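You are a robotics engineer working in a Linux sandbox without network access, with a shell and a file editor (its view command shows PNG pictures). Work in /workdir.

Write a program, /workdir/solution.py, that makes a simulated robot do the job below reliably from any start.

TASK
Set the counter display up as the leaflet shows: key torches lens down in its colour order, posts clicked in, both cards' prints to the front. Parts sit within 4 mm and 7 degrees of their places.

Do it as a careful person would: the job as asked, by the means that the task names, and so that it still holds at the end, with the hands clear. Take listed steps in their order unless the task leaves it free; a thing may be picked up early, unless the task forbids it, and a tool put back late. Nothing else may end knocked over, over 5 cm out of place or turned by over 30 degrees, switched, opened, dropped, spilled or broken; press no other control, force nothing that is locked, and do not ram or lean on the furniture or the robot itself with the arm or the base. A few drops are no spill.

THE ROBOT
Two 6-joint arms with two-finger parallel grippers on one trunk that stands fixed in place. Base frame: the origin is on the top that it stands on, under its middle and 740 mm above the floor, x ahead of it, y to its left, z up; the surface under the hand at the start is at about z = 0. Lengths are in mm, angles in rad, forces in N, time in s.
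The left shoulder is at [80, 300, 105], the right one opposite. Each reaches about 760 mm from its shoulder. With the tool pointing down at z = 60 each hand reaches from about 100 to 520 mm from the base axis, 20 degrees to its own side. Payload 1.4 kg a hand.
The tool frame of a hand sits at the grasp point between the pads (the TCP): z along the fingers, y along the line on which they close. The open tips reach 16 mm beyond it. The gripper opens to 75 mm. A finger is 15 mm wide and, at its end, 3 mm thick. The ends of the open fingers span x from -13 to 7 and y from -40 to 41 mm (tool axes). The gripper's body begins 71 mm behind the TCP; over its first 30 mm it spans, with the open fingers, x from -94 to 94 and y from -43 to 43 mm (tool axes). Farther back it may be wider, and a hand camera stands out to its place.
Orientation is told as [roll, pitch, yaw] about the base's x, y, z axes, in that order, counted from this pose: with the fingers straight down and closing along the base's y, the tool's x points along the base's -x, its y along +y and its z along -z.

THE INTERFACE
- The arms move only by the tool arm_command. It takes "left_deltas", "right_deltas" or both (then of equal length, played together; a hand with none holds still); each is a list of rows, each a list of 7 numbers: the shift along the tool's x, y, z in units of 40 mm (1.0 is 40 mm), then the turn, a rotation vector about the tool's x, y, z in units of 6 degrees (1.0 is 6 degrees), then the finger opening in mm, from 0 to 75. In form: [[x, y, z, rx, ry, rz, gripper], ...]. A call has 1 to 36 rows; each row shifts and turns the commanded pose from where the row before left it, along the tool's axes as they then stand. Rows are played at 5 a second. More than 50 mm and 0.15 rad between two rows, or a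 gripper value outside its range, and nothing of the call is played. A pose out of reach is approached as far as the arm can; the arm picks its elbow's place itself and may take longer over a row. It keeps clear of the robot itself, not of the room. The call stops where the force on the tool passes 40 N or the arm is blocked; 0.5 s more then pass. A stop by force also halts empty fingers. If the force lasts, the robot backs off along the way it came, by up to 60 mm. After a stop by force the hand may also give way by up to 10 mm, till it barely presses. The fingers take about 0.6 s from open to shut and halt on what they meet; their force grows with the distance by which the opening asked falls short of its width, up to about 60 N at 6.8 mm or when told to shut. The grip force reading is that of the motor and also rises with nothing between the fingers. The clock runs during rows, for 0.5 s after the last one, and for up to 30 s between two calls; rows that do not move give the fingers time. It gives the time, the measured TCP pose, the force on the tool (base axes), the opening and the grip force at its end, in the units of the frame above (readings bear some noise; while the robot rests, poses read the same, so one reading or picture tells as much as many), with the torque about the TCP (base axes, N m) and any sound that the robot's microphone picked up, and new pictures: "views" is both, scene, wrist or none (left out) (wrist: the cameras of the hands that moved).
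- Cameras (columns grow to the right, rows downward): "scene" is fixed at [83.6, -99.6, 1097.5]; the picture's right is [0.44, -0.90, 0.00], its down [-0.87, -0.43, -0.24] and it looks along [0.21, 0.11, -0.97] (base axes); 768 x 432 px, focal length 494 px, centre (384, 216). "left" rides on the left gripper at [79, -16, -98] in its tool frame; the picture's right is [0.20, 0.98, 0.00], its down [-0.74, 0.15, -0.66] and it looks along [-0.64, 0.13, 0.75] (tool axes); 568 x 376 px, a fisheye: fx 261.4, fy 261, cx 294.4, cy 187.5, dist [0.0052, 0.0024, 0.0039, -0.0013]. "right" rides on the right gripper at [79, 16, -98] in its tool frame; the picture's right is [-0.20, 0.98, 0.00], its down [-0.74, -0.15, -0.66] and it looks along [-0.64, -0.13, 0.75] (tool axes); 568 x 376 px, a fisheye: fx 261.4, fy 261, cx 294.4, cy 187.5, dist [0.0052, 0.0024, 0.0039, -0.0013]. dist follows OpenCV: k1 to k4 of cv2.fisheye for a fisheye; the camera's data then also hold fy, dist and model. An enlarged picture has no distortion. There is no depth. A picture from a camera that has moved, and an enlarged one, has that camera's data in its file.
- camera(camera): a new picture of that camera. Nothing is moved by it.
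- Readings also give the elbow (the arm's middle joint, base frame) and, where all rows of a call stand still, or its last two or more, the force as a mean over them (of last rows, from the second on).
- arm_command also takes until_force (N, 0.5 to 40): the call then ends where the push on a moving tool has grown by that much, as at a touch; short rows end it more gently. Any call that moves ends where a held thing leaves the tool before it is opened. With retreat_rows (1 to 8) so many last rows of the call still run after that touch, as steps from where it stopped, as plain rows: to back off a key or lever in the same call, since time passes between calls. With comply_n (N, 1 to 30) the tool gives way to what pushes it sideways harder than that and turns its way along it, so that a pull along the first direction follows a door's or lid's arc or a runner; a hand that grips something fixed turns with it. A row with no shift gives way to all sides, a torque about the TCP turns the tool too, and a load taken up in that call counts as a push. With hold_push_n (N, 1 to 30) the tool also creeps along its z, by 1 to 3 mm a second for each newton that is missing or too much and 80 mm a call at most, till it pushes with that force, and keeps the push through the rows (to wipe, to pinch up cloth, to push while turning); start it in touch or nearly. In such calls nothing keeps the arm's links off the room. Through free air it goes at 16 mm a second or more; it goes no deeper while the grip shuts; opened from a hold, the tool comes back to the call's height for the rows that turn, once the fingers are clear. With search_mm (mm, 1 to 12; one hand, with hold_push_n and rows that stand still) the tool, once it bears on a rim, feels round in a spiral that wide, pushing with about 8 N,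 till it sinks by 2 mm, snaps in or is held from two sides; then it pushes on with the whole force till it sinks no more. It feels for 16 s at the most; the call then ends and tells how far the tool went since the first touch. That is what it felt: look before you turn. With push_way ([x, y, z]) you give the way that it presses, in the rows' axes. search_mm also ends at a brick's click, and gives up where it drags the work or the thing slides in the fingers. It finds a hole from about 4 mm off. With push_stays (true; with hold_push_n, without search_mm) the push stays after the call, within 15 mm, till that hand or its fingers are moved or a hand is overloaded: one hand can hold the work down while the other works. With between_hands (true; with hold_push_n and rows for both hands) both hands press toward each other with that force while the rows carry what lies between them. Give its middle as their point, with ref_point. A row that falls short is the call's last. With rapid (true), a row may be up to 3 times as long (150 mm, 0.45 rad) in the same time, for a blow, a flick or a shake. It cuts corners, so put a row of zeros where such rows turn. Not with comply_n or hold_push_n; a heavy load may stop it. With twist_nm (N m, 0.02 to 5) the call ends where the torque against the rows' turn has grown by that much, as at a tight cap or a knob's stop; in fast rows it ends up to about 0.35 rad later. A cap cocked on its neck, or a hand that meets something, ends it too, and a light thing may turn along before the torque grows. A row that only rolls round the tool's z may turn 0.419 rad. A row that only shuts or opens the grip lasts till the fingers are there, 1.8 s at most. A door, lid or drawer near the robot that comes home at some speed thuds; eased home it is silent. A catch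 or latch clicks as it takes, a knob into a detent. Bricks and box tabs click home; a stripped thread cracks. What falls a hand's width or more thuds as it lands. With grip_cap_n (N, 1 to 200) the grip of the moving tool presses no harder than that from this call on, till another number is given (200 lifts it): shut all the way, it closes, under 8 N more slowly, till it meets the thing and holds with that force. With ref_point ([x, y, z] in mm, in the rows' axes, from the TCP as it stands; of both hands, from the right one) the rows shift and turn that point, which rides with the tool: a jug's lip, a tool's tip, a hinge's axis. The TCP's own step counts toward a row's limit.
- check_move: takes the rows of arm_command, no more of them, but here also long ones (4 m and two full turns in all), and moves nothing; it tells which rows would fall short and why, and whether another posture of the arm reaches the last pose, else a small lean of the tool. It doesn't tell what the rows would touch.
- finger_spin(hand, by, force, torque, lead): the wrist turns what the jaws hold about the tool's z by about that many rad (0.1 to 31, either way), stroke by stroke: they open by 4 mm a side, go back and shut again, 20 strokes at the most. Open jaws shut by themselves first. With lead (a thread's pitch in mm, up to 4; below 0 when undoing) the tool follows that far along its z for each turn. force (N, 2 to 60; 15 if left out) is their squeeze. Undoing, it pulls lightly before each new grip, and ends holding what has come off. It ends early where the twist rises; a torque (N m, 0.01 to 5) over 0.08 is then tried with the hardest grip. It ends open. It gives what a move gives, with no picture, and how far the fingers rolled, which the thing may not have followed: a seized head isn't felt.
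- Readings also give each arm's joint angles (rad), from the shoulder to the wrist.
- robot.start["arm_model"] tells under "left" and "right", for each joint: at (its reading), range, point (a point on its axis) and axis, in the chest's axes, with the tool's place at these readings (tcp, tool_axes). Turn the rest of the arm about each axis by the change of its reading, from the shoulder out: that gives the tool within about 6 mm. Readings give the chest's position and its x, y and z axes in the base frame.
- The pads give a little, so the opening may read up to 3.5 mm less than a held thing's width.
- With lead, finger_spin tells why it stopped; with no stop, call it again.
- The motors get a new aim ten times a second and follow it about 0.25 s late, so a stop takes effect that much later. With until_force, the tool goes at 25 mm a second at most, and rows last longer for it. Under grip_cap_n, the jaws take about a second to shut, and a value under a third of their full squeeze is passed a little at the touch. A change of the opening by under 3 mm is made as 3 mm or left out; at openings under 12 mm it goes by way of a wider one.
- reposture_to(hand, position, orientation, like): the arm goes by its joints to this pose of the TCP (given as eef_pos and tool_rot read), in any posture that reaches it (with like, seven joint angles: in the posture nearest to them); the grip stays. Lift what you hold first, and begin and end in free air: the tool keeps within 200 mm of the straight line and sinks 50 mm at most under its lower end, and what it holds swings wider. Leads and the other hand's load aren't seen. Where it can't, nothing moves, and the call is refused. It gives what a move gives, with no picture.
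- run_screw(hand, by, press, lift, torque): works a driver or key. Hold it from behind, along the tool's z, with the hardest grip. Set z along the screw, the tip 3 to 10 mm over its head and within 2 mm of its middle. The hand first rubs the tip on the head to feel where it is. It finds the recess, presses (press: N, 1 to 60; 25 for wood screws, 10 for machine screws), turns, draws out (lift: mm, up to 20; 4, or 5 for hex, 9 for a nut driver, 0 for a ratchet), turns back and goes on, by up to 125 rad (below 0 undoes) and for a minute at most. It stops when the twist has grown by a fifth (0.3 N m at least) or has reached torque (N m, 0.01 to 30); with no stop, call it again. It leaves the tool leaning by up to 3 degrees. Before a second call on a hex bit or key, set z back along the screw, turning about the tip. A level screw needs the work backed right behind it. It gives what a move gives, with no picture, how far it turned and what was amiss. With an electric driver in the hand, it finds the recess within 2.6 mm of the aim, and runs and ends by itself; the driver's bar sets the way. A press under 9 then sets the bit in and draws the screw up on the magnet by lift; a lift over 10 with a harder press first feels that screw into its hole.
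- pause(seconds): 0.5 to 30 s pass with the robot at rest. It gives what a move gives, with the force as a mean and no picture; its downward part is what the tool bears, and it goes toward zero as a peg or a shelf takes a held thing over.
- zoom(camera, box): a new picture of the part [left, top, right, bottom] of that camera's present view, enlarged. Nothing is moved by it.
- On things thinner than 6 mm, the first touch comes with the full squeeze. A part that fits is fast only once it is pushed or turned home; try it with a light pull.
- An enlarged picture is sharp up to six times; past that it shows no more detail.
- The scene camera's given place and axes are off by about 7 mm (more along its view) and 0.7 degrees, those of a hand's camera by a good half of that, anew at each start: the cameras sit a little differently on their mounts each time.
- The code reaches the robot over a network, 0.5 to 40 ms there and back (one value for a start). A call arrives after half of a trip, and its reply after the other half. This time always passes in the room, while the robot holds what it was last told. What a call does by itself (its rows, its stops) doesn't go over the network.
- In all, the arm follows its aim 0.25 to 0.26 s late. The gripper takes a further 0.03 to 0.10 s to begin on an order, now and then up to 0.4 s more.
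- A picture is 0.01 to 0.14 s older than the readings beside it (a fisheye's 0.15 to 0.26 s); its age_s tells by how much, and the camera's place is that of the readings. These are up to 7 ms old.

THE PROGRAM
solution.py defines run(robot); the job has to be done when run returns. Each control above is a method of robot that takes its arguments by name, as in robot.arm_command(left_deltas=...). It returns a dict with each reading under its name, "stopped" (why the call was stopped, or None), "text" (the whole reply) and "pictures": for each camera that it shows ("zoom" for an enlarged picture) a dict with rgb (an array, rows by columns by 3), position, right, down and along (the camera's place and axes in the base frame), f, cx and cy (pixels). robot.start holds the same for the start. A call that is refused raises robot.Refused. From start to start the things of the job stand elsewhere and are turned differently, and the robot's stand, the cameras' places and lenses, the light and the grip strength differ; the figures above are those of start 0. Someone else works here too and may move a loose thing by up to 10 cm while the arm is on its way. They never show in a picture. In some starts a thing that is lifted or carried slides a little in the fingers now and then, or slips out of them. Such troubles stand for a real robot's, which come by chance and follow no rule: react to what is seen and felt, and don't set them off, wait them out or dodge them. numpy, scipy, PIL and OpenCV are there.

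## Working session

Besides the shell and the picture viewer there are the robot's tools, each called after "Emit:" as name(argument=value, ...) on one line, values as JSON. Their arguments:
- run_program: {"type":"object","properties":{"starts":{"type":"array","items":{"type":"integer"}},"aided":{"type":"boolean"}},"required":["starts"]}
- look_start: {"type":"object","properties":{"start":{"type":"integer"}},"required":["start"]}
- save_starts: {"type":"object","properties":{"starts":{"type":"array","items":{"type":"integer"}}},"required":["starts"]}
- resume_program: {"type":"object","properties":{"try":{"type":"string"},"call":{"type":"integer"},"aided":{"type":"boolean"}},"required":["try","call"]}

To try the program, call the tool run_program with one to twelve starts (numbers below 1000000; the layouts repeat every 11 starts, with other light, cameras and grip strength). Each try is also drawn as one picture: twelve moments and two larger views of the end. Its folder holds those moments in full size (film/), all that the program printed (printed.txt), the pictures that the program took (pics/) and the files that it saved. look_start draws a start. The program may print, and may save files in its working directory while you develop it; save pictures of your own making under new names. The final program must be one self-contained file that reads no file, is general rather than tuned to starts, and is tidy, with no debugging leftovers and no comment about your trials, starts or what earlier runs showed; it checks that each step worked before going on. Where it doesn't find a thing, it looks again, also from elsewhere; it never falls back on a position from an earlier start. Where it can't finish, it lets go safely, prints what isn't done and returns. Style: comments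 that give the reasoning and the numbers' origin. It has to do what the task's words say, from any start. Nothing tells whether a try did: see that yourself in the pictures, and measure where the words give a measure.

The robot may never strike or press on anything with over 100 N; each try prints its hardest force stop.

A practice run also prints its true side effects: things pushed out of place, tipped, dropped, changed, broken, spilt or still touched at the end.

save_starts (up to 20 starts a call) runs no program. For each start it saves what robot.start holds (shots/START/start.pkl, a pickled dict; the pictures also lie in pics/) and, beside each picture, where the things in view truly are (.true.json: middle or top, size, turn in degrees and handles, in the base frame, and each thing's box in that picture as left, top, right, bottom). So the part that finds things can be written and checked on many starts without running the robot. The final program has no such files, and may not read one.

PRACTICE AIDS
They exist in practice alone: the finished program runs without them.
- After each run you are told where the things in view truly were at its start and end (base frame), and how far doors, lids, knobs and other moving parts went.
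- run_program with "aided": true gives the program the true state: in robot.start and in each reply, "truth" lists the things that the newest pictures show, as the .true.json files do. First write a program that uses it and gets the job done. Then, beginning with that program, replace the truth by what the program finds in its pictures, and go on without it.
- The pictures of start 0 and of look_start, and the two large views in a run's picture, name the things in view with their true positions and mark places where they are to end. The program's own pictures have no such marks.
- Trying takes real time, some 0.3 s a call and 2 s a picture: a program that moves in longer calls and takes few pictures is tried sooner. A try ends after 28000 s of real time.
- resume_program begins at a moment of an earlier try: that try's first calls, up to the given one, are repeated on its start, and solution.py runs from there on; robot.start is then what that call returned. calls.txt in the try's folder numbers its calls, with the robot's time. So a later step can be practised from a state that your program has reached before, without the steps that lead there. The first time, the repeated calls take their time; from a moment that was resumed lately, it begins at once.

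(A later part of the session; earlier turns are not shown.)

```bash
cd /workdir && cat src/a_geom.py src/b_belief.py src/c_arm.py
```

```text
import contextlib
import itertools
import time

import cv2
import numpy as np
from scipy import ndimage
from scipy.linalg import block_diag
from scipy.sparse.csgraph import dijkstra
from scipy.spatial import ConvexHull
from scipy.spatial.transform import Rotation

# ----------------------------------------------------------------------------
# Poses (4 x 4 matrices; mm and rad) and solids
# ----------------------------------------------------------------------------
DEG = np.pi / 180
X, Y, Z = np.eye(3)
inv = np.linalg.inv
norm = np.linalg.norm


class Trouble(Exception):
    """A step did not work out; the message tells what was seen or felt."""


class NoWay(Trouble):
    """No free and reachable motion was found; nothing has moved."""


def shift(x=0.0, y=0.0, z=0.0):
    T = np.eye(4)
    T[:3, 3] = x, y, z
    return T


def turn(x=0.0, y=0.0, z=0.0):
    """Rotation by the vector (x, y, z)."""
    T = np.eye(4)
    T[:3, :3] = cv2.Rodrigues(np.array([x, y, z], float))[0]
    return T


def spin(axis, angle):
    """Rotations about axis 0, 1 or 2, for an array of angles."""
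    T = np.zeros(np.shape(angle) + (4, 4))
    i, j = (axis + 1) % 3, (axis + 2) % 3
    T[..., axis, axis] = T[..., 3, 3] = 1
    T[..., i, i] = T[..., j, j] = np.cos(angle)
    T[..., j, i] = np.sin(angle)
    T[..., i, j] = -T[..., j, i]
    return T


def moved(T, by):
    """The poses T, shifted in the room's axes."""
    T = T + np.zeros(np.shape(by)[:-1] + (1, 1))
    T[..., :3, 3] += by
    return T


def on_table(x, y, yaw):
    return moved(spin(2, yaw), np.stack([x, y, 0 * x], -1))


def yaw_of(T):
    return np.arctan2(T[..., 1, 0], T[..., 0, 0])


def from_vector(d):
    T = turn(*d[3:])
    T[:3, 3] = d[:3]
    return T


def to_vector(T):
    return np.r_[T[:3, 3], Rotation.from_matrix(T[:3, :3]).as_rotvec()]


def from_axes(y, z, at):
    """The poses with these y and z axes and origins."""
    y, z, at = np.broadcast_arrays(y, z, at)
    T = np.zeros(y.shape[:-1] + (4, 4))
    T[..., :3, :] = np.stack([np.cross(y, z), y, z, at], -1)
    T[..., 3, 3] = 1
    return T


def between(A, B, t):
    """The pose a part t of the way from A to B, on a straight line."""
    return A @ from_vector(t * to_vector(inv(A) @ B))


def apart(A, B):
    """Distance and angle between two poses."""
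    d = to_vector(inv(A) @ B)
    return norm(d[:3]), norm(d[3:])


def apply(T, points):
    points = np.asarray(points, float)
    return points @ np.swapaxes(T[..., :3, :3], -1, -2) + (T[..., :3, 3] if points.ndim == 1 else T[..., None, :3, 3])


def unit(v):
    return v / np.maximum(norm(v, axis=-1, keepdims=True), 1e-12)


def twist_map(T):
    """Takes a small step in a frame's own axes to a twist in the room's."""
    R, (x, y, z) = T[:3, :3], T[:3, 3]
    M = np.zeros((6, 6))
    M[:3, :3] = M[3:, 3:] = R
    M[:3, 3:] = np.array([[0, -z, y], [z, 0, -x], [-y, x, 0]]) @ R
    return M


def box(xs, ys, zs):
    return np.array(list(itertools.product(xs, ys, zs)), float)


class Piece:
    """A convex solid of one colour: its planes, and its edges with their two faces."""

    def __init__(self, corners, colour):
        self.corners, self.colour = np.array(corners, float), colour
        hull = ConvexHull(self.corners)
        eq = hull.equations
        self.planes = eq[np.unique(eq.round(4) + 0.0, axis=0, return_index=True)[1]]
        a, k = np.nonzero((hull.neighbors > np.arange(len(eq))[:, None])
                          & ((eq[:, None, :3] * eq[hull.neighbors, :3]).sum(2) < 0.99999))
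        self.edges = np.c_[hull.simplices[a, (k + 1) % 3], hull.simplices[a, (k + 2) % 3]]
        self.faces = np.stack([eq[a], eq[hull.neighbors[a, k]]], 1)


class Shape:
    """What a camera sees of a thing: a union of convex pieces. A smooth one shows only its outline."""

    def __init__(self, pieces, smooth=False):
        self.pieces, self.smooth = pieces, smooth
        self.corners = np.vstack([p.corners for p in pieces])
        self.first = np.cumsum([0] + [len(p.corners) for p in pieces])[:-1]
        self.edges = np.vstack([p.edges + k for p, k in zip(pieces, self.first)])
        self.faces = np.vstack([p.faces for p in pieces])
        self.box = box(*zip(self.corners.min(0), self.corners.max(0)))
        self.centre = self.box.mean(0)


def block(xs, ys, zs, radius=0.0):
    """What a hand may bump into: a box with rounded upright edges, as (pose, half sizes and radius)."""
    spans = np.array([xs, ys, zs], float)
    return shift(*spans.mean(1)), np.r_[np.abs(spans[:, 1] - spans[:, 0]) / 2, radius]


def placed(T, blocks):
    return [(T @ pose, size) for pose, size in blocks]


class Obstacles:
    """Distances from balls to a set of blocks and to the table."""

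    def __init__(self, blocks, floor=0.0):
        self.to_block = inv(np.array([b[0] for b in blocks])).astype(np.float32)
        self.size = np.array([b[1] for b in blocks], np.float32)
        self.floor = floor

    def distances(self, points, which=slice(None)):
        T, size = self.to_block[which], self.size[which].T[:, :, None]
        local = np.abs(T[:, :3, :3] @ points.T.astype(np.float32) + T[:, :3, 3:])
        x, y = local[:, 0] - size[0] + size[3], local[:, 1] - size[1] + size[3]
        side = np.hypot(np.maximum(x, 0), np.maximum(y, 0)) + np.minimum(np.maximum(x, y), 0) - size[3]
        end = local[:, 2] - size[2]
        return np.hypot(np.maximum(side, 0), np.maximum(end, 0)) + np.minimum(np.maximum(side, end), 0)

    def clearance(self, centres, radii, far=40.0):
        """For each set of balls (sets x balls x 3): the least gap, up to far."""
        gap = np.minimum((centres[..., 2] - radii).min(1) - self.floor, far)
        middle = centres.mean(1)
        extent = (norm(centres - middle[:, None], axis=2) + radii).max(1)
        near = self.distances(middle) - extent < far
        for k in np.flatnonzero(near.any(1)):
            d = self.distances(centres[near[k]].reshape(-1, 3), slice(k, k + 1)).reshape(-1, centres.shape[1])
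            gap[near[k]] = np.minimum(gap[near[k]], (d - radii).min(1))
        return gap
# ----------------------------------------------------------------------------
# What is believed: one Kalman filter over all poses and calibrations
# ----------------------------------------------------------------------------
class Belief:
    """The errors of all poses, with their joint covariance.

    The hands lie some degrees from where they are read, and the parts' lead-ins are under 2 mm wide. In one
    filter every look at a part also calibrates the arm that looks, and a held part and its seat that show in
    the same picture are known to each other much better than either is known in the room."""

    def __init__(self):
        self.x, self.P = np.zeros(0), np.zeros((0, 0))

    def add(self, sigma):
        first = len(self.x)
        self.x = np.r_[self.x, np.zeros(len(sigma))]
        self.P = block_diag(self.P, np.diag(np.square(sigma)))
        return slice(first, len(self.x))

    def fade(self, part, keep, covariance):
        """Keeps a share of what is known of some errors; the rest is drawn anew with that covariance."""
        self.x[part] *= keep
        self.P[part] *= keep
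        self.P[:, part] *= keep
        self.P[part, part] += (1 - keep ** 2) * covariance


def spread(xy, z, lean, yaw):
    """Standard deviations of a pose, from mm and degrees."""
    return np.array([xy, xy, z, lean * DEG, lean * DEG, yaw * DEG])


# How far a thing may have gone unseen: on the table, in a seat, and in the fingers (the tool's axes).
NUDGED = spread(4, 0.02, 0.02, 4)
LIFTED = spread(0.7, 3, 1.5, 1)
SPUN = spread(0.7, 3, 1.5, 8)  # a round foot in a cup
CAUGHT = spread(0.2, 0.1, 0.4, 0.3)  # a post that has clicked in
SLID = np.array([3, 0.5, 3, 1.5 * DEG, 5 * DEG, 1.5 * DEG])


class Frame:
    """An uncertain pose that may ride on a parent's."""

    def __init__(self, belief, home, sigma, parent=None):
        self.belief, self.home, self.parent = belief, home, parent
        self.part, self.found = belief.add(sigma), True

    @property
    def local(self):
        return self.home @ from_vector(self.belief.x[self.part])

    @property
    def pose(self):
        return self.local if self.parent is None else self.parent.pose @ self.local

    def twists(self):
        """How the pose moves with each of the belief's errors (6 x errors, in the room's axes)."""
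        A = np.zeros((6, len(self.belief.x))) if self.parent is None else self.parent.twists()
        A[:, self.part] = twist_map(self.pose)
        return A

    def rides_on(self, other):
        return self is other or (self.parent is not None and self.parent.rides_on(other))

    @property
    def known(self):
        return self.found and (self.parent is None or self.parent.known)


class Thing(Frame):
    """A loose part of some kind. Its slack is how far it may have gone unseen from where it is believed."""

    def __init__(self, belief, kind):
        super().__init__(belief, np.eye(4), np.ones(6))
        self.kind, self.shape, self.name = kind, kind.shape, kind.name
        self.found, self.slack, self.seat = False, np.eye(6), None

    @property
    def centre(self):
        return apply(self.pose, self.shape.centre)

    def covariance(self, sigma, about=None):
        """Deviations along and about a frame (else the room's axes at the thing's middle), as a covariance."""
        B = twist_map(inv(self.pose) @ (shift(*self.centre) if about is None else about)) * sigma
        return B @ B.T

    def put(self, pose, sigma, slack, parent=None, about=None):
        """Forgets where the thing was; from now on it is at this pose, on the table or on a parent."""
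        self.parent, self.home = parent, pose if parent is None else inv(parent.pose) @ pose
        self.found, self.seat = True, None
        self.belief.fade(self.part, 0.0, np.zeros((6, 6)))
        self.belief.P[self.part, self.part] = self.covariance(sigma, about)
        self.slack = self.covariance(slack, about)

    def doubt(self, P, times):
        P[self.part, self.part] += times ** 2 * self.slack

    @property
    def stack(self):
        """The thing and all that it stands on, the lowest first."""
        return (self.parent.stack if isinstance(self.parent, Thing) else []) + [self]

    def blocks(self):
        return placed(self.pose, self.kind.blocks)
# ----------------------------------------------------------------------------
# The arm and the hand as a model
# ----------------------------------------------------------------------------
# From robot.start["arm_model"]: each joint's offset from the one before, its axis and its zero.
JOINTS = [((0, 0, 0), 2, 0), ((20, 0, 105), 1, 0), ((0, 0, 264), 1, -np.pi / 2),
          ((245, 0, 60), 1, -np.pi / 2), ((0, 0, -74), 0, 0), ((0, 0, 0), 2, 0)]
POINTING_DOWN = np.diag([-1.0, 1, -1, 1])
FLANGE = shift(-44, 0, -166.3) @ POINTING_DOWN
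# The joints' ranges, narrowed where the arm would swing behind the robot, fold up or stretch out straight.
LOWEST = np.array([-1.9, -1.2, 0.65, -1.535, -1.535, -2.059])
HIGHEST = np.array([1.9, 2.059, 2.95, 1.535, 1.535, 2.059])

# A finger, measured in the hand cameras' pictures. At each z of the tool: its back and front x, and its inner
# and outer face, counted from half the opening.
FINGER = np.array([[15.7, -4.8, 6.6, 0.0, 2.5], [-11.5, -27.5, 7.0, 0.4, 7.0], [-35.0, -47.6, 7.2, 1.8, 16.2],
                   [-52.2, -72.6, 7.0, 3.6, 24.6], [-60.7, -82.0, 7.0, 3.7, 24.7]])
TIP = FINGER[0, 0]
FINGER_BACK = np.array([-0.34, 0, -0.94])  # along the wedge's middle
PALM = ((-94, 5), (-45, 45), (-100, -62))
HAND_ENDS = np.array([(x, s * y, z, r) for s in (1, -1) for x, y, z, r in (
    (0, 38, TIP, 0), (85, 8, -105, 29), (-94, 45, -62, 0), (5, 45, -62, 0), (-76, 27, -83, 20))])
# Balls (x, y, z, radius) round the links, in the frames of joints 2 to 4; sizes from the scene pictures.
LINK_BALLS = {1: [(0, 0, z, 45) for z in (60, 110, 160, 210)] + [(0, 0, 264, 55)],
              2: [(45, 0, 45, 50)] + [(x, 0, 60, 40) for x in (100, 150, 200)],
              3: [(0, 0, 0, 48), (40, 0, -35, 38), (45, 0, -74, 38), (0, 0, -74, 38)]}
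# By check_move, the robot keeps a hand out of this room round each arm's foot and shoulder.
SHOULDER = [block((-48, 48), (-117, 117), (0, 60), 47), block((-64, 64), (-64, 64), (0, 160), 64)]


def joint_frames(q):
    """The frames of the six joints and of the tool over the arm's foot, for an array of postures."""
    frames, T = [], np.eye(4)
    for i, (offset, axis, zero) in enumerate(JOINTS):
        T = T @ shift(*offset) @ spin(axis, q[..., i] + zero)
        frames.append(T)
    return frames + [T @ FLANGE]


def joint_angles(T):
    """The postures, elbow up, that put the tool at the poses T over the arm's foot; NaN out of reach."""
    wrist = T @ inv(FLANGE)
    x, y, z = np.moveaxis(wrist[..., :3, 3], -1, 0)
    q1 = np.arctan2(y, x)
    M = spin(2, -q1) @ wrist
    pitch = np.arctan2(M[..., 0, 2], M[..., 2, 2])
    r, h = np.hypot(x, y) + 74 * np.sin(pitch) - 20, z + 74 * np.cos(pitch) - 105
    upper, fore, d = 264, np.hypot(245, 60), np.hypot(r, h)
    with np.errstate(invalid="ignore"):
        q2 = np.arctan2(r, h) - np.arccos((upper ** 2 + d ** 2 - fore ** 2) / (2 * upper * d))
        q3 = np.pi - np.arccos((upper ** 2 + fore ** 2 - d ** 2) / (2 * upper * fore)) + np.arctan2(60, 245)
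    return np.stack([q1, q2, q3, pitch - q2 - q3 + np.pi, np.arcsin(np.clip(-M[..., 1, 2], -1, 1)),
                     np.arctan2(M[..., 1, 0], M[..., 1, 1])], -1)


def leeway(q):
    """How far each posture is from a joint's end or from folding the hand into the arm (rad); negative beyond."""
    postures = np.reshape(q, (-1, 6))
    spare = np.nan_to_num(np.minimum(postures - LOWEST, HIGHEST - postures).min(1), nan=-1.0)
    near = spare > -0.05
    frames = joint_frames(postures[near])
    # By check_move, the robot keeps its hand this far from the axis of its upper arm.
    p = apply(inv(frames[1]) @ frames[6], HAND_ENDS[:, :3])
    gaps = norm(p - p.clip(0, 264) * Z, axis=2) - HAND_ENDS[:, 3] - np.interp(p[..., 2], (100, 200), (39, 54))
    spare[near] = np.minimum(spare[near], gaps.min(1) / 200)
    return spare.reshape(np.shape(q)[:-1])


def finger_points(levels, pitch):
    """Points on both faces of the finger that lies toward +y, with the jaws shut."""
    points = []
    for z in levels:
        back, front, inner, outer = (np.interp(-z, -FINGER[:, 0], FINGER[:, k]) for k in range(1, 5))
        points.append(box(np.linspace(back, front, 2 + int((front - back) / pitch)), (inner, outer), [z]))
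    return np.vstack(points)


class Arm(Frame):
    """The true pose of a hand's tool, as it follows from the joints' readings and the belief."""

    FINE = finger_points((TIP, 12, 8, 3, -3, -11.5, -20, -28, -35, -44, -52.2, -60.7), 8)
    COARSE = finger_points((TIP, 2, -11.5, -35, -52.2), 30)
    # Found by watching one part from many postures: the gears' play, and how the joints yield per metre of
    # level lever to the hand's weight. Whatever else the model lacks also goes into the play.
    PLAY = np.array([0.1, 0.05, 0.06, 0.15, 0.2, 0.4]) * DEG
    SAG = np.array([0, 0.011, 0.014, 0.075, 0.11, 0])

    def __init__(self, belief, side, foot):
        super().__init__(belief, foot, spread(8, 3, 0.8, 0.3))
        self.side = side
        self.shoulders = Obstacles(placed(foot, SHOULDER) + placed(shift(y=-2 * foot[1, 3]) @ foot, SHOULDER), -np.inf)
        self.zeros = belief.add(np.array([1, 1, 1, 3, 3, 3]) * DEG)
        self.sag = belief.add(0.6 * self.SAG + 1e-4)
        self.play = belief.add(self.PLAY)
        self.q, self.levers, self.opening = np.zeros(6), np.zeros(6), 75.0
        self.camera = self.lens = self.held = None
        self.cached = (None, None)

    def read(self, reading):
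        """Takes the tool's pose as the motors tell it."""
        q = joint_angles(inv(self.home) @ reading)
        travel = np.abs(q - self.q).max()
        self.belief.fade(self.play, np.exp(-travel / 0.4 - min(travel / 0.05, 1) * 0.15), np.diag(self.PLAY ** 2))
        self.q, self.levers = q, self.levers_at(q)

    def doubt(self, P, times):
        """Widens a covariance by what a false fit may have done to the calibration: some 2 mm at the hand."""
        P[self.part, self.part] += np.diag((times * spread(1, 1, 0.05, 0.05)) ** 2)
        P[self.zeros, self.zeros] += np.diag((times * np.array([0.1, 0.15, 0.15, 0.3, 0.3, 0.3]) * DEG) ** 2)

    @staticmethod
    def levers_at(q):
        frames = joint_frames(q)
        weight = apply(frames[6], (-44, 0, -100))
        return np.stack([np.cross(T[..., :3, joint[1]], T[..., :3, 3] - weight)[..., 2]
                         for T, joint in zip(frames, JOINTS)], -1) / 1000

    def errors(self, levers):
        x = self.belief.x
        return x[self.zeros] + x[self.play] + (self.SAG + x[self.sag]) * levers

    def frames_at(self, q):
        foot = self.local
        return [foot @ T for T in joint_frames(q + self.errors(self.levers_at(q)))]

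    def frames(self):
        q = self.q + self.errors(self.levers)
        key = q.tobytes() + self.belief.x[self.part].tobytes()
        if key != self.cached[0]:
            self.cached = (key, self.local @ np.array(joint_frames(q)))
        return self.cached[1]

    @property
    def pose(self):
        return self.frames()[6]

    def twists(self):
        A = np.zeros((6, len(self.belief.x)))
        A[:, self.part] = twist_map(self.local)
        joints = np.array([twist_map(T)[:, 3 + joint[1]] for T, joint in zip(self.frames(), JOINTS)]).T
        A[:, self.zeros] = A[:, self.play] = joints
        A[:, self.sag] = joints * self.levers
        return A

    def posture(self, poses):
        """The readings at which the tool truly has these poses."""
        q = joint_angles(inv(self.local) @ poses)
        return q - self.errors(self.levers_at(q))

    def reading(self, q):
        return self.home @ joint_frames(q)[6]

    def hand_balls(self, opening, fine=False, load=()):
        """Centres (in the tool's frame, for each opening) and radii of balls round the hand and its load."""
        finger, eye = self.FINE if fine else self.COARSE, apply(self.camera.local, (0, 0, -10))
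        balls = [(*p, 0) for p in np.vstack([finger, finger * [1, -1, 1]])]
        balls += [(*p, 3) for p in box((-94, -60, -28, 5), (-45, 0, 45), [-62])]
        balls += [(*p, 23) for p in box((-76, -44, -13), (-27, 0, 27), [-83])] + [(-44, 0, -125, 39), (*eye, 24)]
        balls += [(*(eye * t + np.array([-15, 0, -120]) * (1 - t)), 16) for t in (0.25, 0.5, 0.75)]
        balls = np.array(balls + [(*p, 0) for p in load], float)
        sides = np.r_[np.repeat([0.5, -0.5], len(finger)), np.zeros(len(balls) - 2 * len(finger))]
        return balls[:, :3] + np.multiply.outer(opening, sides)[..., None] * Y, balls[:, 3]

    def hand_clearance(self, tools, obstacles, opening, fine=False):
        centres, radii = self.hand_balls(opening, fine)
        return obstacles.clearance(apply(tools, centres), radii)

    @staticmethod
    def link_centres(frames):
        return np.concatenate([apply(frames[k], np.array(balls)[:, :3]) for k, balls in LINK_BALLS.items()], 1)

    def clearance(self, q, obstacles, opening, fine=False, load=()):
        """The least gap to the obstacles for each posture; load holds points of a held thing."""
        frames = self.frames_at(q)
        centres, radii = self.hand_balls(opening, fine, load)
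        gaps = np.minimum(obstacles.clearance(apply(frames[6], centres), radii),
                          obstacles.clearance(self.link_centres(frames), np.concatenate(list(LINK_BALLS.values()))[:, 3]))
        # The robot judges the way round itself by its readings.
        near = frames[6][:, 0, 3] < 260
        if near.any():
            centres = np.broadcast_to(centres, (len(q), *centres.shape[-2:]))[near]
            gaps[near] = np.minimum(gaps[near], self.shoulders.clearance(apply(self.reading(q[near]), centres), radii))
        return gaps

    def hand_blocks(self, opening):
        """The hand as an obstacle, in the tool's frame. A finger's wedge is a stack of thin blocks."""
        blocks = [block(*PALM), block((-78, -10), (-34, 34), (-166, -100), 34)]
        levels = (TIP, 9, 2, -5, -12, -20, -28, -36, -48, -62)
        for end, root in zip(levels, levels[1:]):
            points = finger_points((end, root), 100) + [0, opening / 2, 0]
            xs, ys, zs = np.array([points.min(0), points.max(0)]).T
            blocks += [block(xs, side * ys, zs) for side in (1, -1)]
        eye = self.camera.local
        return blocks + placed(eye, [block((-14, 14), (-14, 14), (-26, 3))]) + [
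            block((-15, eye[0, 3]), sorted((eye[1, 3] * 1.5, -eye[1, 3] / 2)), (-128, -102))]

    def blocks(self, q=None, opening=None):
        """The whole arm as an obstacle."""
        frames = self.frames() if q is None else self.frames_at(q)
        blocks = placed(frames[6], self.hand_blocks(self.opening if opening is None else opening))
        for k, balls in LINK_BALLS.items():
            blocks += placed(frames[k], [block((x - r, x + r), (y - r, y + r), (z - 0.8 * r, z + 0.8 * r), r)
                                         for x, y, z, r in balls])
        return blocks
```

```bash
cd /workdir && cat src/d_parts.py
```

```text
# ----------------------------------------------------------------------------
# The parts. All sizes were measured by fitting these shapes to close pictures. Each has its origin in the
# middle of its underside, x to the right and y to the back as it stands in the display.
# ----------------------------------------------------------------------------
COLOURS = {"table": (135, 155, 168), "navy": (70, 76, 100), "black": (62, 62, 60), "white": (215, 212, 200),
           "grey": (135, 135, 133), "red": (200, 55, 50), "yellow": (220, 178, 45), "green": (70, 170, 80),
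           "purple": (150, 95, 190), "blue": (45, 75, 150), "print": (175, 172, 160)}
TORCH_COLOURS = ("red", "yellow", "green", "purple")
HALF_TURN = turn(z=np.pi)
BASE_TOP, RACK_TOP, POST_LENGTH, GROOVE_FOOT, CUP_DEPTH, CAP_DEPTH = 10.0, 6.0, 155.0, 85.0, 15.0, 8.0
CUPS = (-72, -24, 24, 72)
LEAFLET_LEAN = turn(x=-31.2 * DEG)
LEAFLET_DISCS = apply(LEAFLET_LEAN, [(x, 0, z) for z in (55.1, 31.3) for x in (66, 89.2, 112.4, 135.2)])


def plate(hx, hy, radius, top, y=0.0):
    arc = radius * np.array([(np.cos(a) - 1, np.sin(a) - 1) for a in np.linspace(0, np.pi / 2, 5)]) + [hx, hy]
    return [(sx * u, y + sy * v, z) for u, v in arc for sx, sy, z in box((1, -1), (1, -1), (0, top))]


def wall(thickness, foot, top, lead):
    """The section of a wall round a seat, from the inside out, with its chamfered lead-in."""
    return [(0, foot), (thickness, foot), (thickness, top), (lead, top), (0, top - 1.15 * lead)]


def collar(x, y, hx, hy, section):
    """Four walls round a seat with the inner half sizes hx and hy."""
    outer = section[1][0]
    return ([[(x + e * (hx + outer), y + s * (hy + u), z) for u, z in section for e in (1, -1)] for s in (1, -1)]
            + [[(x + s * (hx + u), y + e * hy, z) for u, z in section for e in (1, -1)] for s in (1, -1)])


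def cup(x, foot, sides=20):
    # The polygon is a little wider than the circle, so that it has the same mean radius.
    angles, wider = np.linspace(0, 2 * np.pi, sides + 1), 1 + (np.pi / sides) ** 2 / 3
    return [[(x + wider * (13.63 + u) * np.cos(a), wider * (13.63 + u) * np.sin(a), z)
             for u, z in wall(3.37, foot, foot + CUP_DEPTH, 1.6) for a in pair] for pair in zip(angles, angles[1:])]


def oval(hx, front, back, z, power=2.0, sides=20):
    """A level section; a power over 2 makes it squarer than an ellipse."""
    angles = np.arange(sides) * 2 * np.pi / sides
    c, s = np.cos(angles), np.sin(angles)
    r = (np.abs(c) ** power + np.abs(s) ** power) ** (-1 / power)
    return np.c_[hx * r * c, (back + front) / 2 + (back - front) / 2 * r * s, np.full(sides, z)]


def painted(solids, colour):
    return [Piece(corners, colour) for corners in solids]


def outline_of(blocks, colour):
    """A rough shape from blocks."""
    return Shape([Piece(apply(T, np.array(plate(hx, hy, r, 2 * hz)) - [0, 0, hz]), colour) for T, (hx, hy, hz, r) in blocks])


def pinches(at, closing, approach, width, depth, leans, cost=0.0, room=8.0):
    """Grasps (tool pose, width, opening, cost) that take a spot depth mm behind the fingertips.

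    A positive lean tilts the hand toward its camera. The finger is a wedge whose middle runs 20 degrees off
    the tool's z, so a lean near that centres it on the spot and gives the camera its best view."""
    pad = shift(*(-FINGER_BACK * depth - (1, 0, TIP)))
    return [(from_axes(sign * np.array(closing), approach, np.array(at, float)) @ turn(y=-lean * DEG) @ pad,
             width, min(width + 2 * room, 75), cost + ((lean - 15) / (35 if lean > 15 else 25)) ** 2)
            for sign in (1, -1) for lean in leans]


def level(angle):
    return np.array([np.cos(angle * DEG), np.sin(angle * DEG), 0])


def lying(shape, *turns):
    """The poses in which a shape rests on the table after these turns."""
    return [moved(T, -Z * apply(T, shape.corners)[:, 2].min()) for T in turns]


class Kind:
    """One sort of part: how it looks, what room it takes, how it rests and how it may be taken."""

    def __init__(self, name, shape, blocks, rests=(np.eye(4),), grasps=(), squeeze=25, twins=(np.eye(4),), signs=None,
                 flats=None):
        self.name, self.shape, self.blocks, self.rests = name, shape, blocks, rests
        # If flats is given, it is steady enough to be set in only with the pads closing along that axis.
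        self.grasps, self.squeeze, self.twins, self.flats = list(grasps), squeeze, twins, flats
        # It is sought by the colours in signs and by a rough shape. It most likely rests in the first way.
        self.oddness = [0.0] + [0.2 if T[2, 2] ** 2 > 0.9 else 0.1 for T in rests[1:]]
        self.yaws = (0, 360)
        colour = shape.pieces[0].colour
        self.signs = signs or (("white", "grey") if colour in ("white", "grey") else (colour,))
        self.sketch = shape if len(shape.pieces) < 12 else outline_of(blocks, colour)
        # Points along the blocks' edges, for the room that it needs while it is carried.
        points = []
        for T, size in blocks:
            for k in range(3):
                spans = [(-h, h) for h in size[:3]]
                spans[k] = np.linspace(-size[k], size[k], 2 + int(size[k] / 15))
                points.append(apply(T, box(*spans)))
        self.points = np.unique(np.vstack(points).round(3), axis=0)


LEANS = (-45, -30, -15, 0, 12, 24, 36, 48, 60)
ALL_LEANS = range(-60, 121, 15)
ON_SIDES = (turn(x=np.pi / 2), turn(x=-np.pi / 2))
BOTH_WAYS = (np.eye(4), HALF_TURN)


def base_kind():
    solids = [plate(116, 72, 6, BASE_TOP)] + collar(0, -63.2, 40.6, 2, wall(3.7, BASE_TOP, 19.6, 1.5))
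    blocks = [block((-116, 116), (-72, 72), (0, BASE_TOP), 6), block((-44.3, 44.3), (-68.9, -57.5), (0, 19.6))]
    for y in (20.9, -29.1):
        solids += collar(0, y, 96.65, 20.63, wall(3.2, BASE_TOP, 14.7, 1.2))
    for x in (-100, 100):
        solids += collar(x, 59.05, 9.2, 7.2, wall(3.6, BASE_TOP, 30, 1.5))
        blocks += [block((x - 12.8, x + 12.8), (48.2, 69.9), (0, 30)), block((0.966 * x, x), (-53, 44.7), (0, 14.7))]
    blocks += [block((-100, 100), ys, (0, 14.7)) for ys in ((-53, -49.7), (-8.5, 0.3), (41.5, 44.7))]
    # It is too wide for the hand; the two ribs between its pockets run over its centre of mass.
    grasps = pinches((0, -4.1, 13.4), Y, -Z, 8.8, 1.5, (0, 8, 16), room=9)
    return Kind("base", Shape(painted(solids, "navy")), blocks, grasps=grasps, squeeze=60)


def step_kind(name, height):
    deck = height - CUP_DEPTH
    shape = Shape(painted([box((-96, 96), (-20, 20), (0, deck))] + [p for x in CUPS for p in cup(x, deck)], "white"))
    blocks = [block((-96, 96), (-20, 20), (0, deck))] + [block((x - 17, x + 17), (-17, 17), (deck, height), 17) for x in CUPS]
    grasps = pinches((0, 0, max(deck - 10, 5)), Y, -Z, 40, 8 if deck > 15 else 1.5, LEANS, room=6)
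    for x, angle in itertools.product(CUPS[1:3], range(0, 180, 30)):
        grasps += pinches((x, 0, height - 5), level(angle), -Z, 34, 6, LEANS, 0.5 + deck / 30, room=4.5)
    for side in (Y, -Y):  # for a step that lies on its side
        grasps += pinches((0, 0, deck / 2) + 8 * side, Z, -side, deck, 8, LEANS, 2, room=6)
    grasps += pinches((0, 0, deck / 2), Y, Z, 40, 8, LEANS, 2, room=6)
    return Kind(name, shape, blocks, lying(shape, np.eye(4), *ON_SIDES, turn(x=np.pi)), grasps, 35, BOTH_WAYS)


def torch_kind(colour):
    """Its z runs from the lens to the tail, and its white crank lies toward -y."""
    head = [oval(r, -r, r, z) for r, z in ((12.9, 0), (12.65, 7), (12.3, 14), (10.35, 22))]
    body = [oval(*s, 2.2) for s in ((9.6, -10, 10.5, 22), (9.7, -13.8, 14.6, 26), (10.6, -15.2, 17, 31), (11.6, -15.6, 17.9, 38),
                                    (11.4, -15.8, 17.7, 45), (10.45, -15.1, 16.5, 51), (8.85, -12, 14.1, 56),
                                    (6.7, -8.1, 10.7, 59.5), (3.3, -1.8, 5.8, 62.4))]
    rim = oval(6.6, -19.2, 18.3, 0, 3.4)[:, :2]
    crank = [(k * x - 0.4 - 0.02 * z, y, 40.5 + m * z) for x, z in rim
             for k, y, m in ((1, -13.4, 1), (0.86, -17.2 + 1.6 * max(0, z / 18.5) ** 2 - 0.02 * z, 0.9))]
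    lens = [Piece(np.vstack([oval(r, -r, r, z) for z in (front, 1)]), name) for r, front, name in ((10.4, -0.04, "grey"), (8.95, -0.08, "white"))]
    shape = Shape(painted([np.vstack(head), np.vstack(body)], colour) + [Piece(crank, "white")] + lens, True)
    blocks = [block((-12.8, 12.8), (-12.8, 12.8), (0, 23), 12.8), block((-11.5, 11.5), (-15, 18), (25, 56), 10.5),
              block((-7, 7), (-10, 13), (56, 62.5), 6), block((-5, 5), (-18, -12), (22, 50), 3), block((-4, 4), (-16.4, -12), (50, 59), 2)]
    # It lies on its head's rim and its body, rolled 15 degrees toward the crank.
    rests = [shift(z=12.8) @ turn(y=93 * DEG) @ turn(z=roll * DEG) for roll in (165, 15)] + [np.eye(4)]
    # The flats of the body are for setting it in; the head is for picking it up. Neither touches the crank or
    # the switch beside the neck.
    grasps = [(T, w, o, cost + 3 * (T[1, 0] > 0)) for T, w, o, cost in pinches((0, 0, 42), X, -Z, 23, 10, (0, 15, 25, 35, 50))]
    for angle in (-30, -15, 0, 15, 30, 150, 165, 180, 195, 210):
        grasps += pinches((0, 0, 8), level(angle + 90), -level(angle), 25.3, 7.5, LEANS)
    # Close to an arm's foot the camera may bar these; then it is drawn out by its belly or by its two ends.
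    for angle in (-15, 0, 15, 165, 180, 195):
        grasps += pinches((0, 0, 42), level(angle + 90), -level(angle), 35, 4, LEANS, 2.5)
        grasps += pinches((0, 1, 31.2), Z, -level(angle), 62.4, 3, LEANS, 4)
    return Kind(colour + " torch", shape, blocks, rests, grasps, 20, flats=X)


def post_kind():
    top = POST_LENGTH
    lips = [[(x * hx, s * y, z) for x in (1, -1) for hx, y, z in (
        (9, 2.1, GROOVE_FOOT), (9, 7, GROOVE_FOOT), (9, 7, top - 3), (9, 2.1, top - 3), (8, 6, top), (8, 3.65, top))] for s in (1, -1)]
    web = [(x * hx, s * 2.1, z) for x in (1, -1) for s in (1, -1) for hx, z in ((3.1, GROOVE_FOOT), (3.1, top - 3.2), (1.55, top))]
    shape = Shape(painted([box((-9, 9), (-7, 7), (0, GROOVE_FOOT)), web] + lips, "white"))
    grasps = []
    for closing, across, width in ((X, Y, 18), (Y, X, 14)):
        # From a lean of 36 degrees on, the post's foot is out of the camera's view.
        for leans, cost in ((LEANS[:6], 0), (LEANS[6:] + (75,), 1.5)):
            grasps += pinches((0, 0, top - 16), closing, -Z, width, 10, leans, cost)
        for side in (across, -across):
            grasps += pinches((0, 0, 85), closing, side, width, 3.5, LEANS, 2)
    return Kind("post", shape, [block((-9, 9), (-7, 7), (0, top))],
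                lying(shape, np.eye(4), ON_SIDES[0], turn(y=np.pi / 2)), grasps, 40, BOTH_WAYS)


def card_kind(name, hx, height, prints):
    """A card with the patches of its print, (colour, corners), on the side toward -y."""
    face = [(s * x, z) for s in (1, -1) for x, z in ((hx - 2, 0), (hx, 2), (hx, height))]
    pieces = [Piece([(x, y, z) for x, z in face for y in (-1.5, 1.5)], "white")]
    pieces += [Piece([(x, y, z) for x, z in corners for y in (-1.52 - 0.01 * k, -1.4)], colour)
               for k, (colour, corners) in enumerate(prints)]
    shape = Shape(pieces)
    depth = height / 10
    grasps = pinches((0, 0, height - depth), Y, -Z, 3, depth, range(-60, 61, 10), room=7)
    for x in (-0.45 * hx, 0.45 * hx):  # off the middle it is less steady, but two hands can hold it at once
        grasps += pinches((x, 0, height - depth), Y, -Z, 3, depth, range(-60, 61, 15), 4, room=7)
    for side in (Y, -Y):  # for a card that lies flat
        grasps += pinches((0, 0, height / 2) + 0.3 * side, Z, -side, height, 0.5, (0,), 4, room=6)
    return Kind(name, shape, [block((-hx, hx), (-1.5, 1.5), (0, height))], lying(shape, *ON_SIDES), grasps, 20,
                signs=["white", "grey"] + [colour for colour, _ in prints])


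def cap_kind():
    shape = Shape([Piece([(a * x, b * y, z) for a in (1, -1) for b in (1, -1)
                          for x, y, z in ((12, 10, 0), (12, 10, 13), (8, 6, 16))], "navy")])
    grasps = []
    for closing, across, width in ((X, Y, 24), (Y, X, 20)):
        grasps += pinches((0, 0, 8), closing, -Z, width, 4, range(-45, 226, 15))
        for side in (4, -4):  # for a cap that lies close to something
            grasps += pinches(8 * Z + side * across, closing, -Z, width, 4, (-36, -24, -12, 12), 3)
    rests = lying(shape, np.eye(4), ON_SIDES[0], turn(y=np.pi / 2), turn(x=np.pi))
    return Kind("cap", shape, [block((-12, 12), (-10, 10), (0, 16))], rests, grasps, 20, BOTH_WAYS)


def rack_kind():
    """The holder in which the posts and cards stand at first; its origin is under the price card."""
    solids, blocks = [plate(124, 44, 3, RACK_TOP, 26)], [block((-124, 124), (-18, 70), (0, RACK_TOP))]
    grasps = []
    for x, y, hx, hy, top in ((-100, 0, 9.8, 7.8, 26), (100, 0, 9.8, 7.8, 26), (0, 0, 40.8, 2.1, 16), (0, 52, 97.2, 2.1, 20)):
        solids += collar(x, y, hx, hy, wall(3.2, RACK_TOP, top, 1.2))
        blocks.append(block((x - hx - 3.2, x + hx + 3.2), (y - hy - 3.2, y + hy + 3.2), (0, top)))
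        if x:
            grasps += pinches((x, 0, 18), X, -Z, 26, 6, LEANS) + pinches((x, 0, 18), Y, -Z, 22, 6, LEANS)
    return Kind("rack", Shape(painted(solids, "grey")), blocks, grasps=grasps, squeeze=60, signs=("white", "grey", "blue", "yellow"))


def patch(xs, zs):
    return list(itertools.product(xs, zs))


def leaflet_kind():
    """A leaning board. Its panel "FROM ABOVE" is a dark frame round two pale strips, with a disc for each torch."""
    def sheet(xs, zs, layer, colour):
        return Piece(apply(LEAFLET_LEAN, box(xs, (-0.05 * layer, 1), zs)), colour)

    panel = [sheet((45.4, 155.7), (10.3, 78.8), 1, "navy")] + [sheet((55, 146), zs, 2, "print") for zs in ((22.5, 40), (46.5, 64))]
    kind = Kind("leaflet", Shape([sheet((-211.5, 211.5), (0, 300), 0, "white")] + panel),
                placed(LEAFLET_LEAN, [block((-214, 214), (-2, 150), (0, 303))]), signs=("navy", "black") + TORCH_COLOURS)
    kind.sketch = Shape([sheet((33, 168), (2, 86), 0, "white")] + panel)
    kind.yaws = (-130, -49)  # it faces the robot
    return kind


BASE, RACK, POST, CAP, LEAFLET = base_kind(), rack_kind(), post_kind(), cap_kind(), leaflet_kind()
LOW_STEP, TALL_STEP = step_kind("low step", 23), step_kind("tall step", 47)
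TORCHES = {colour: torch_kind(colour) for colour in TORCH_COLOURS}
HEADER = card_kind("header card", 96.5, 60, [("blue", patch((-96, 96), (0.6, 59.4))), ("white", oval(12, 16.7, 43.3, 0)[:, :2] - (77, 0)),
                                             ("white", patch((-70, -56.5), (21.5, 38.5))),
                                             ("yellow", patch([-56.5], (23.2, 36.8)) + patch([96], (1.5, 58.5)))])
PRICE = card_kind("price card", 40, 34, [("red", patch((-39.4, 39.4), (0.6, 33.2))), ("white", oval(24, 11.5, 30.8, 0, 6, 32)[:, :2])])
FINGER_SHAPES = [Shape(painted([finger_points(pair, 100) * [1, side, 1] for pair in zip(FINGER[:, 0], FINGER[1:, 0])], "black"))
                 for side in (1, -1)]
WRIST_SHAPE = outline_of([block(*PALM), block((-77, -11), (-33, 33), (-166, -100), 33)], "black")
CAMERA_SHAPES = {side: Shape(painted([box((68, 108), (y - 18, y + 18), (-132, -92)),
                                      np.vstack([box([75], (y - 9, y + 9), (-128, -108)), box([-15], (-9, 9), (-135, -110))])], "black"))
                 for side, y in (("left", -16), ("right", 16))}
# The pole between the arms leans back to a joint and carries a head; triangulated from the scene pictures.
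POLE_SHAPE = Shape(painted([box((-45, 45), (-45, 45), (0, 95)), box((-165, -60), (-70, 70), (635, 715))] + [
    np.vstack([box((x - 24, x + 24), (-24, 24), [z]) for x, z in ends]) for ends in (((0, 95), (-155, 546)), ((-155, 546), (-150, 680)))], "navy"))
LINK_SHAPES = {k: Shape([Piece(np.vstack([box(*[(v - 0.9 * r, v + 0.9 * r) for v in ball]) for *ball, r in balls]), "black")])
               for k, balls in LINK_BALLS.items()}
```

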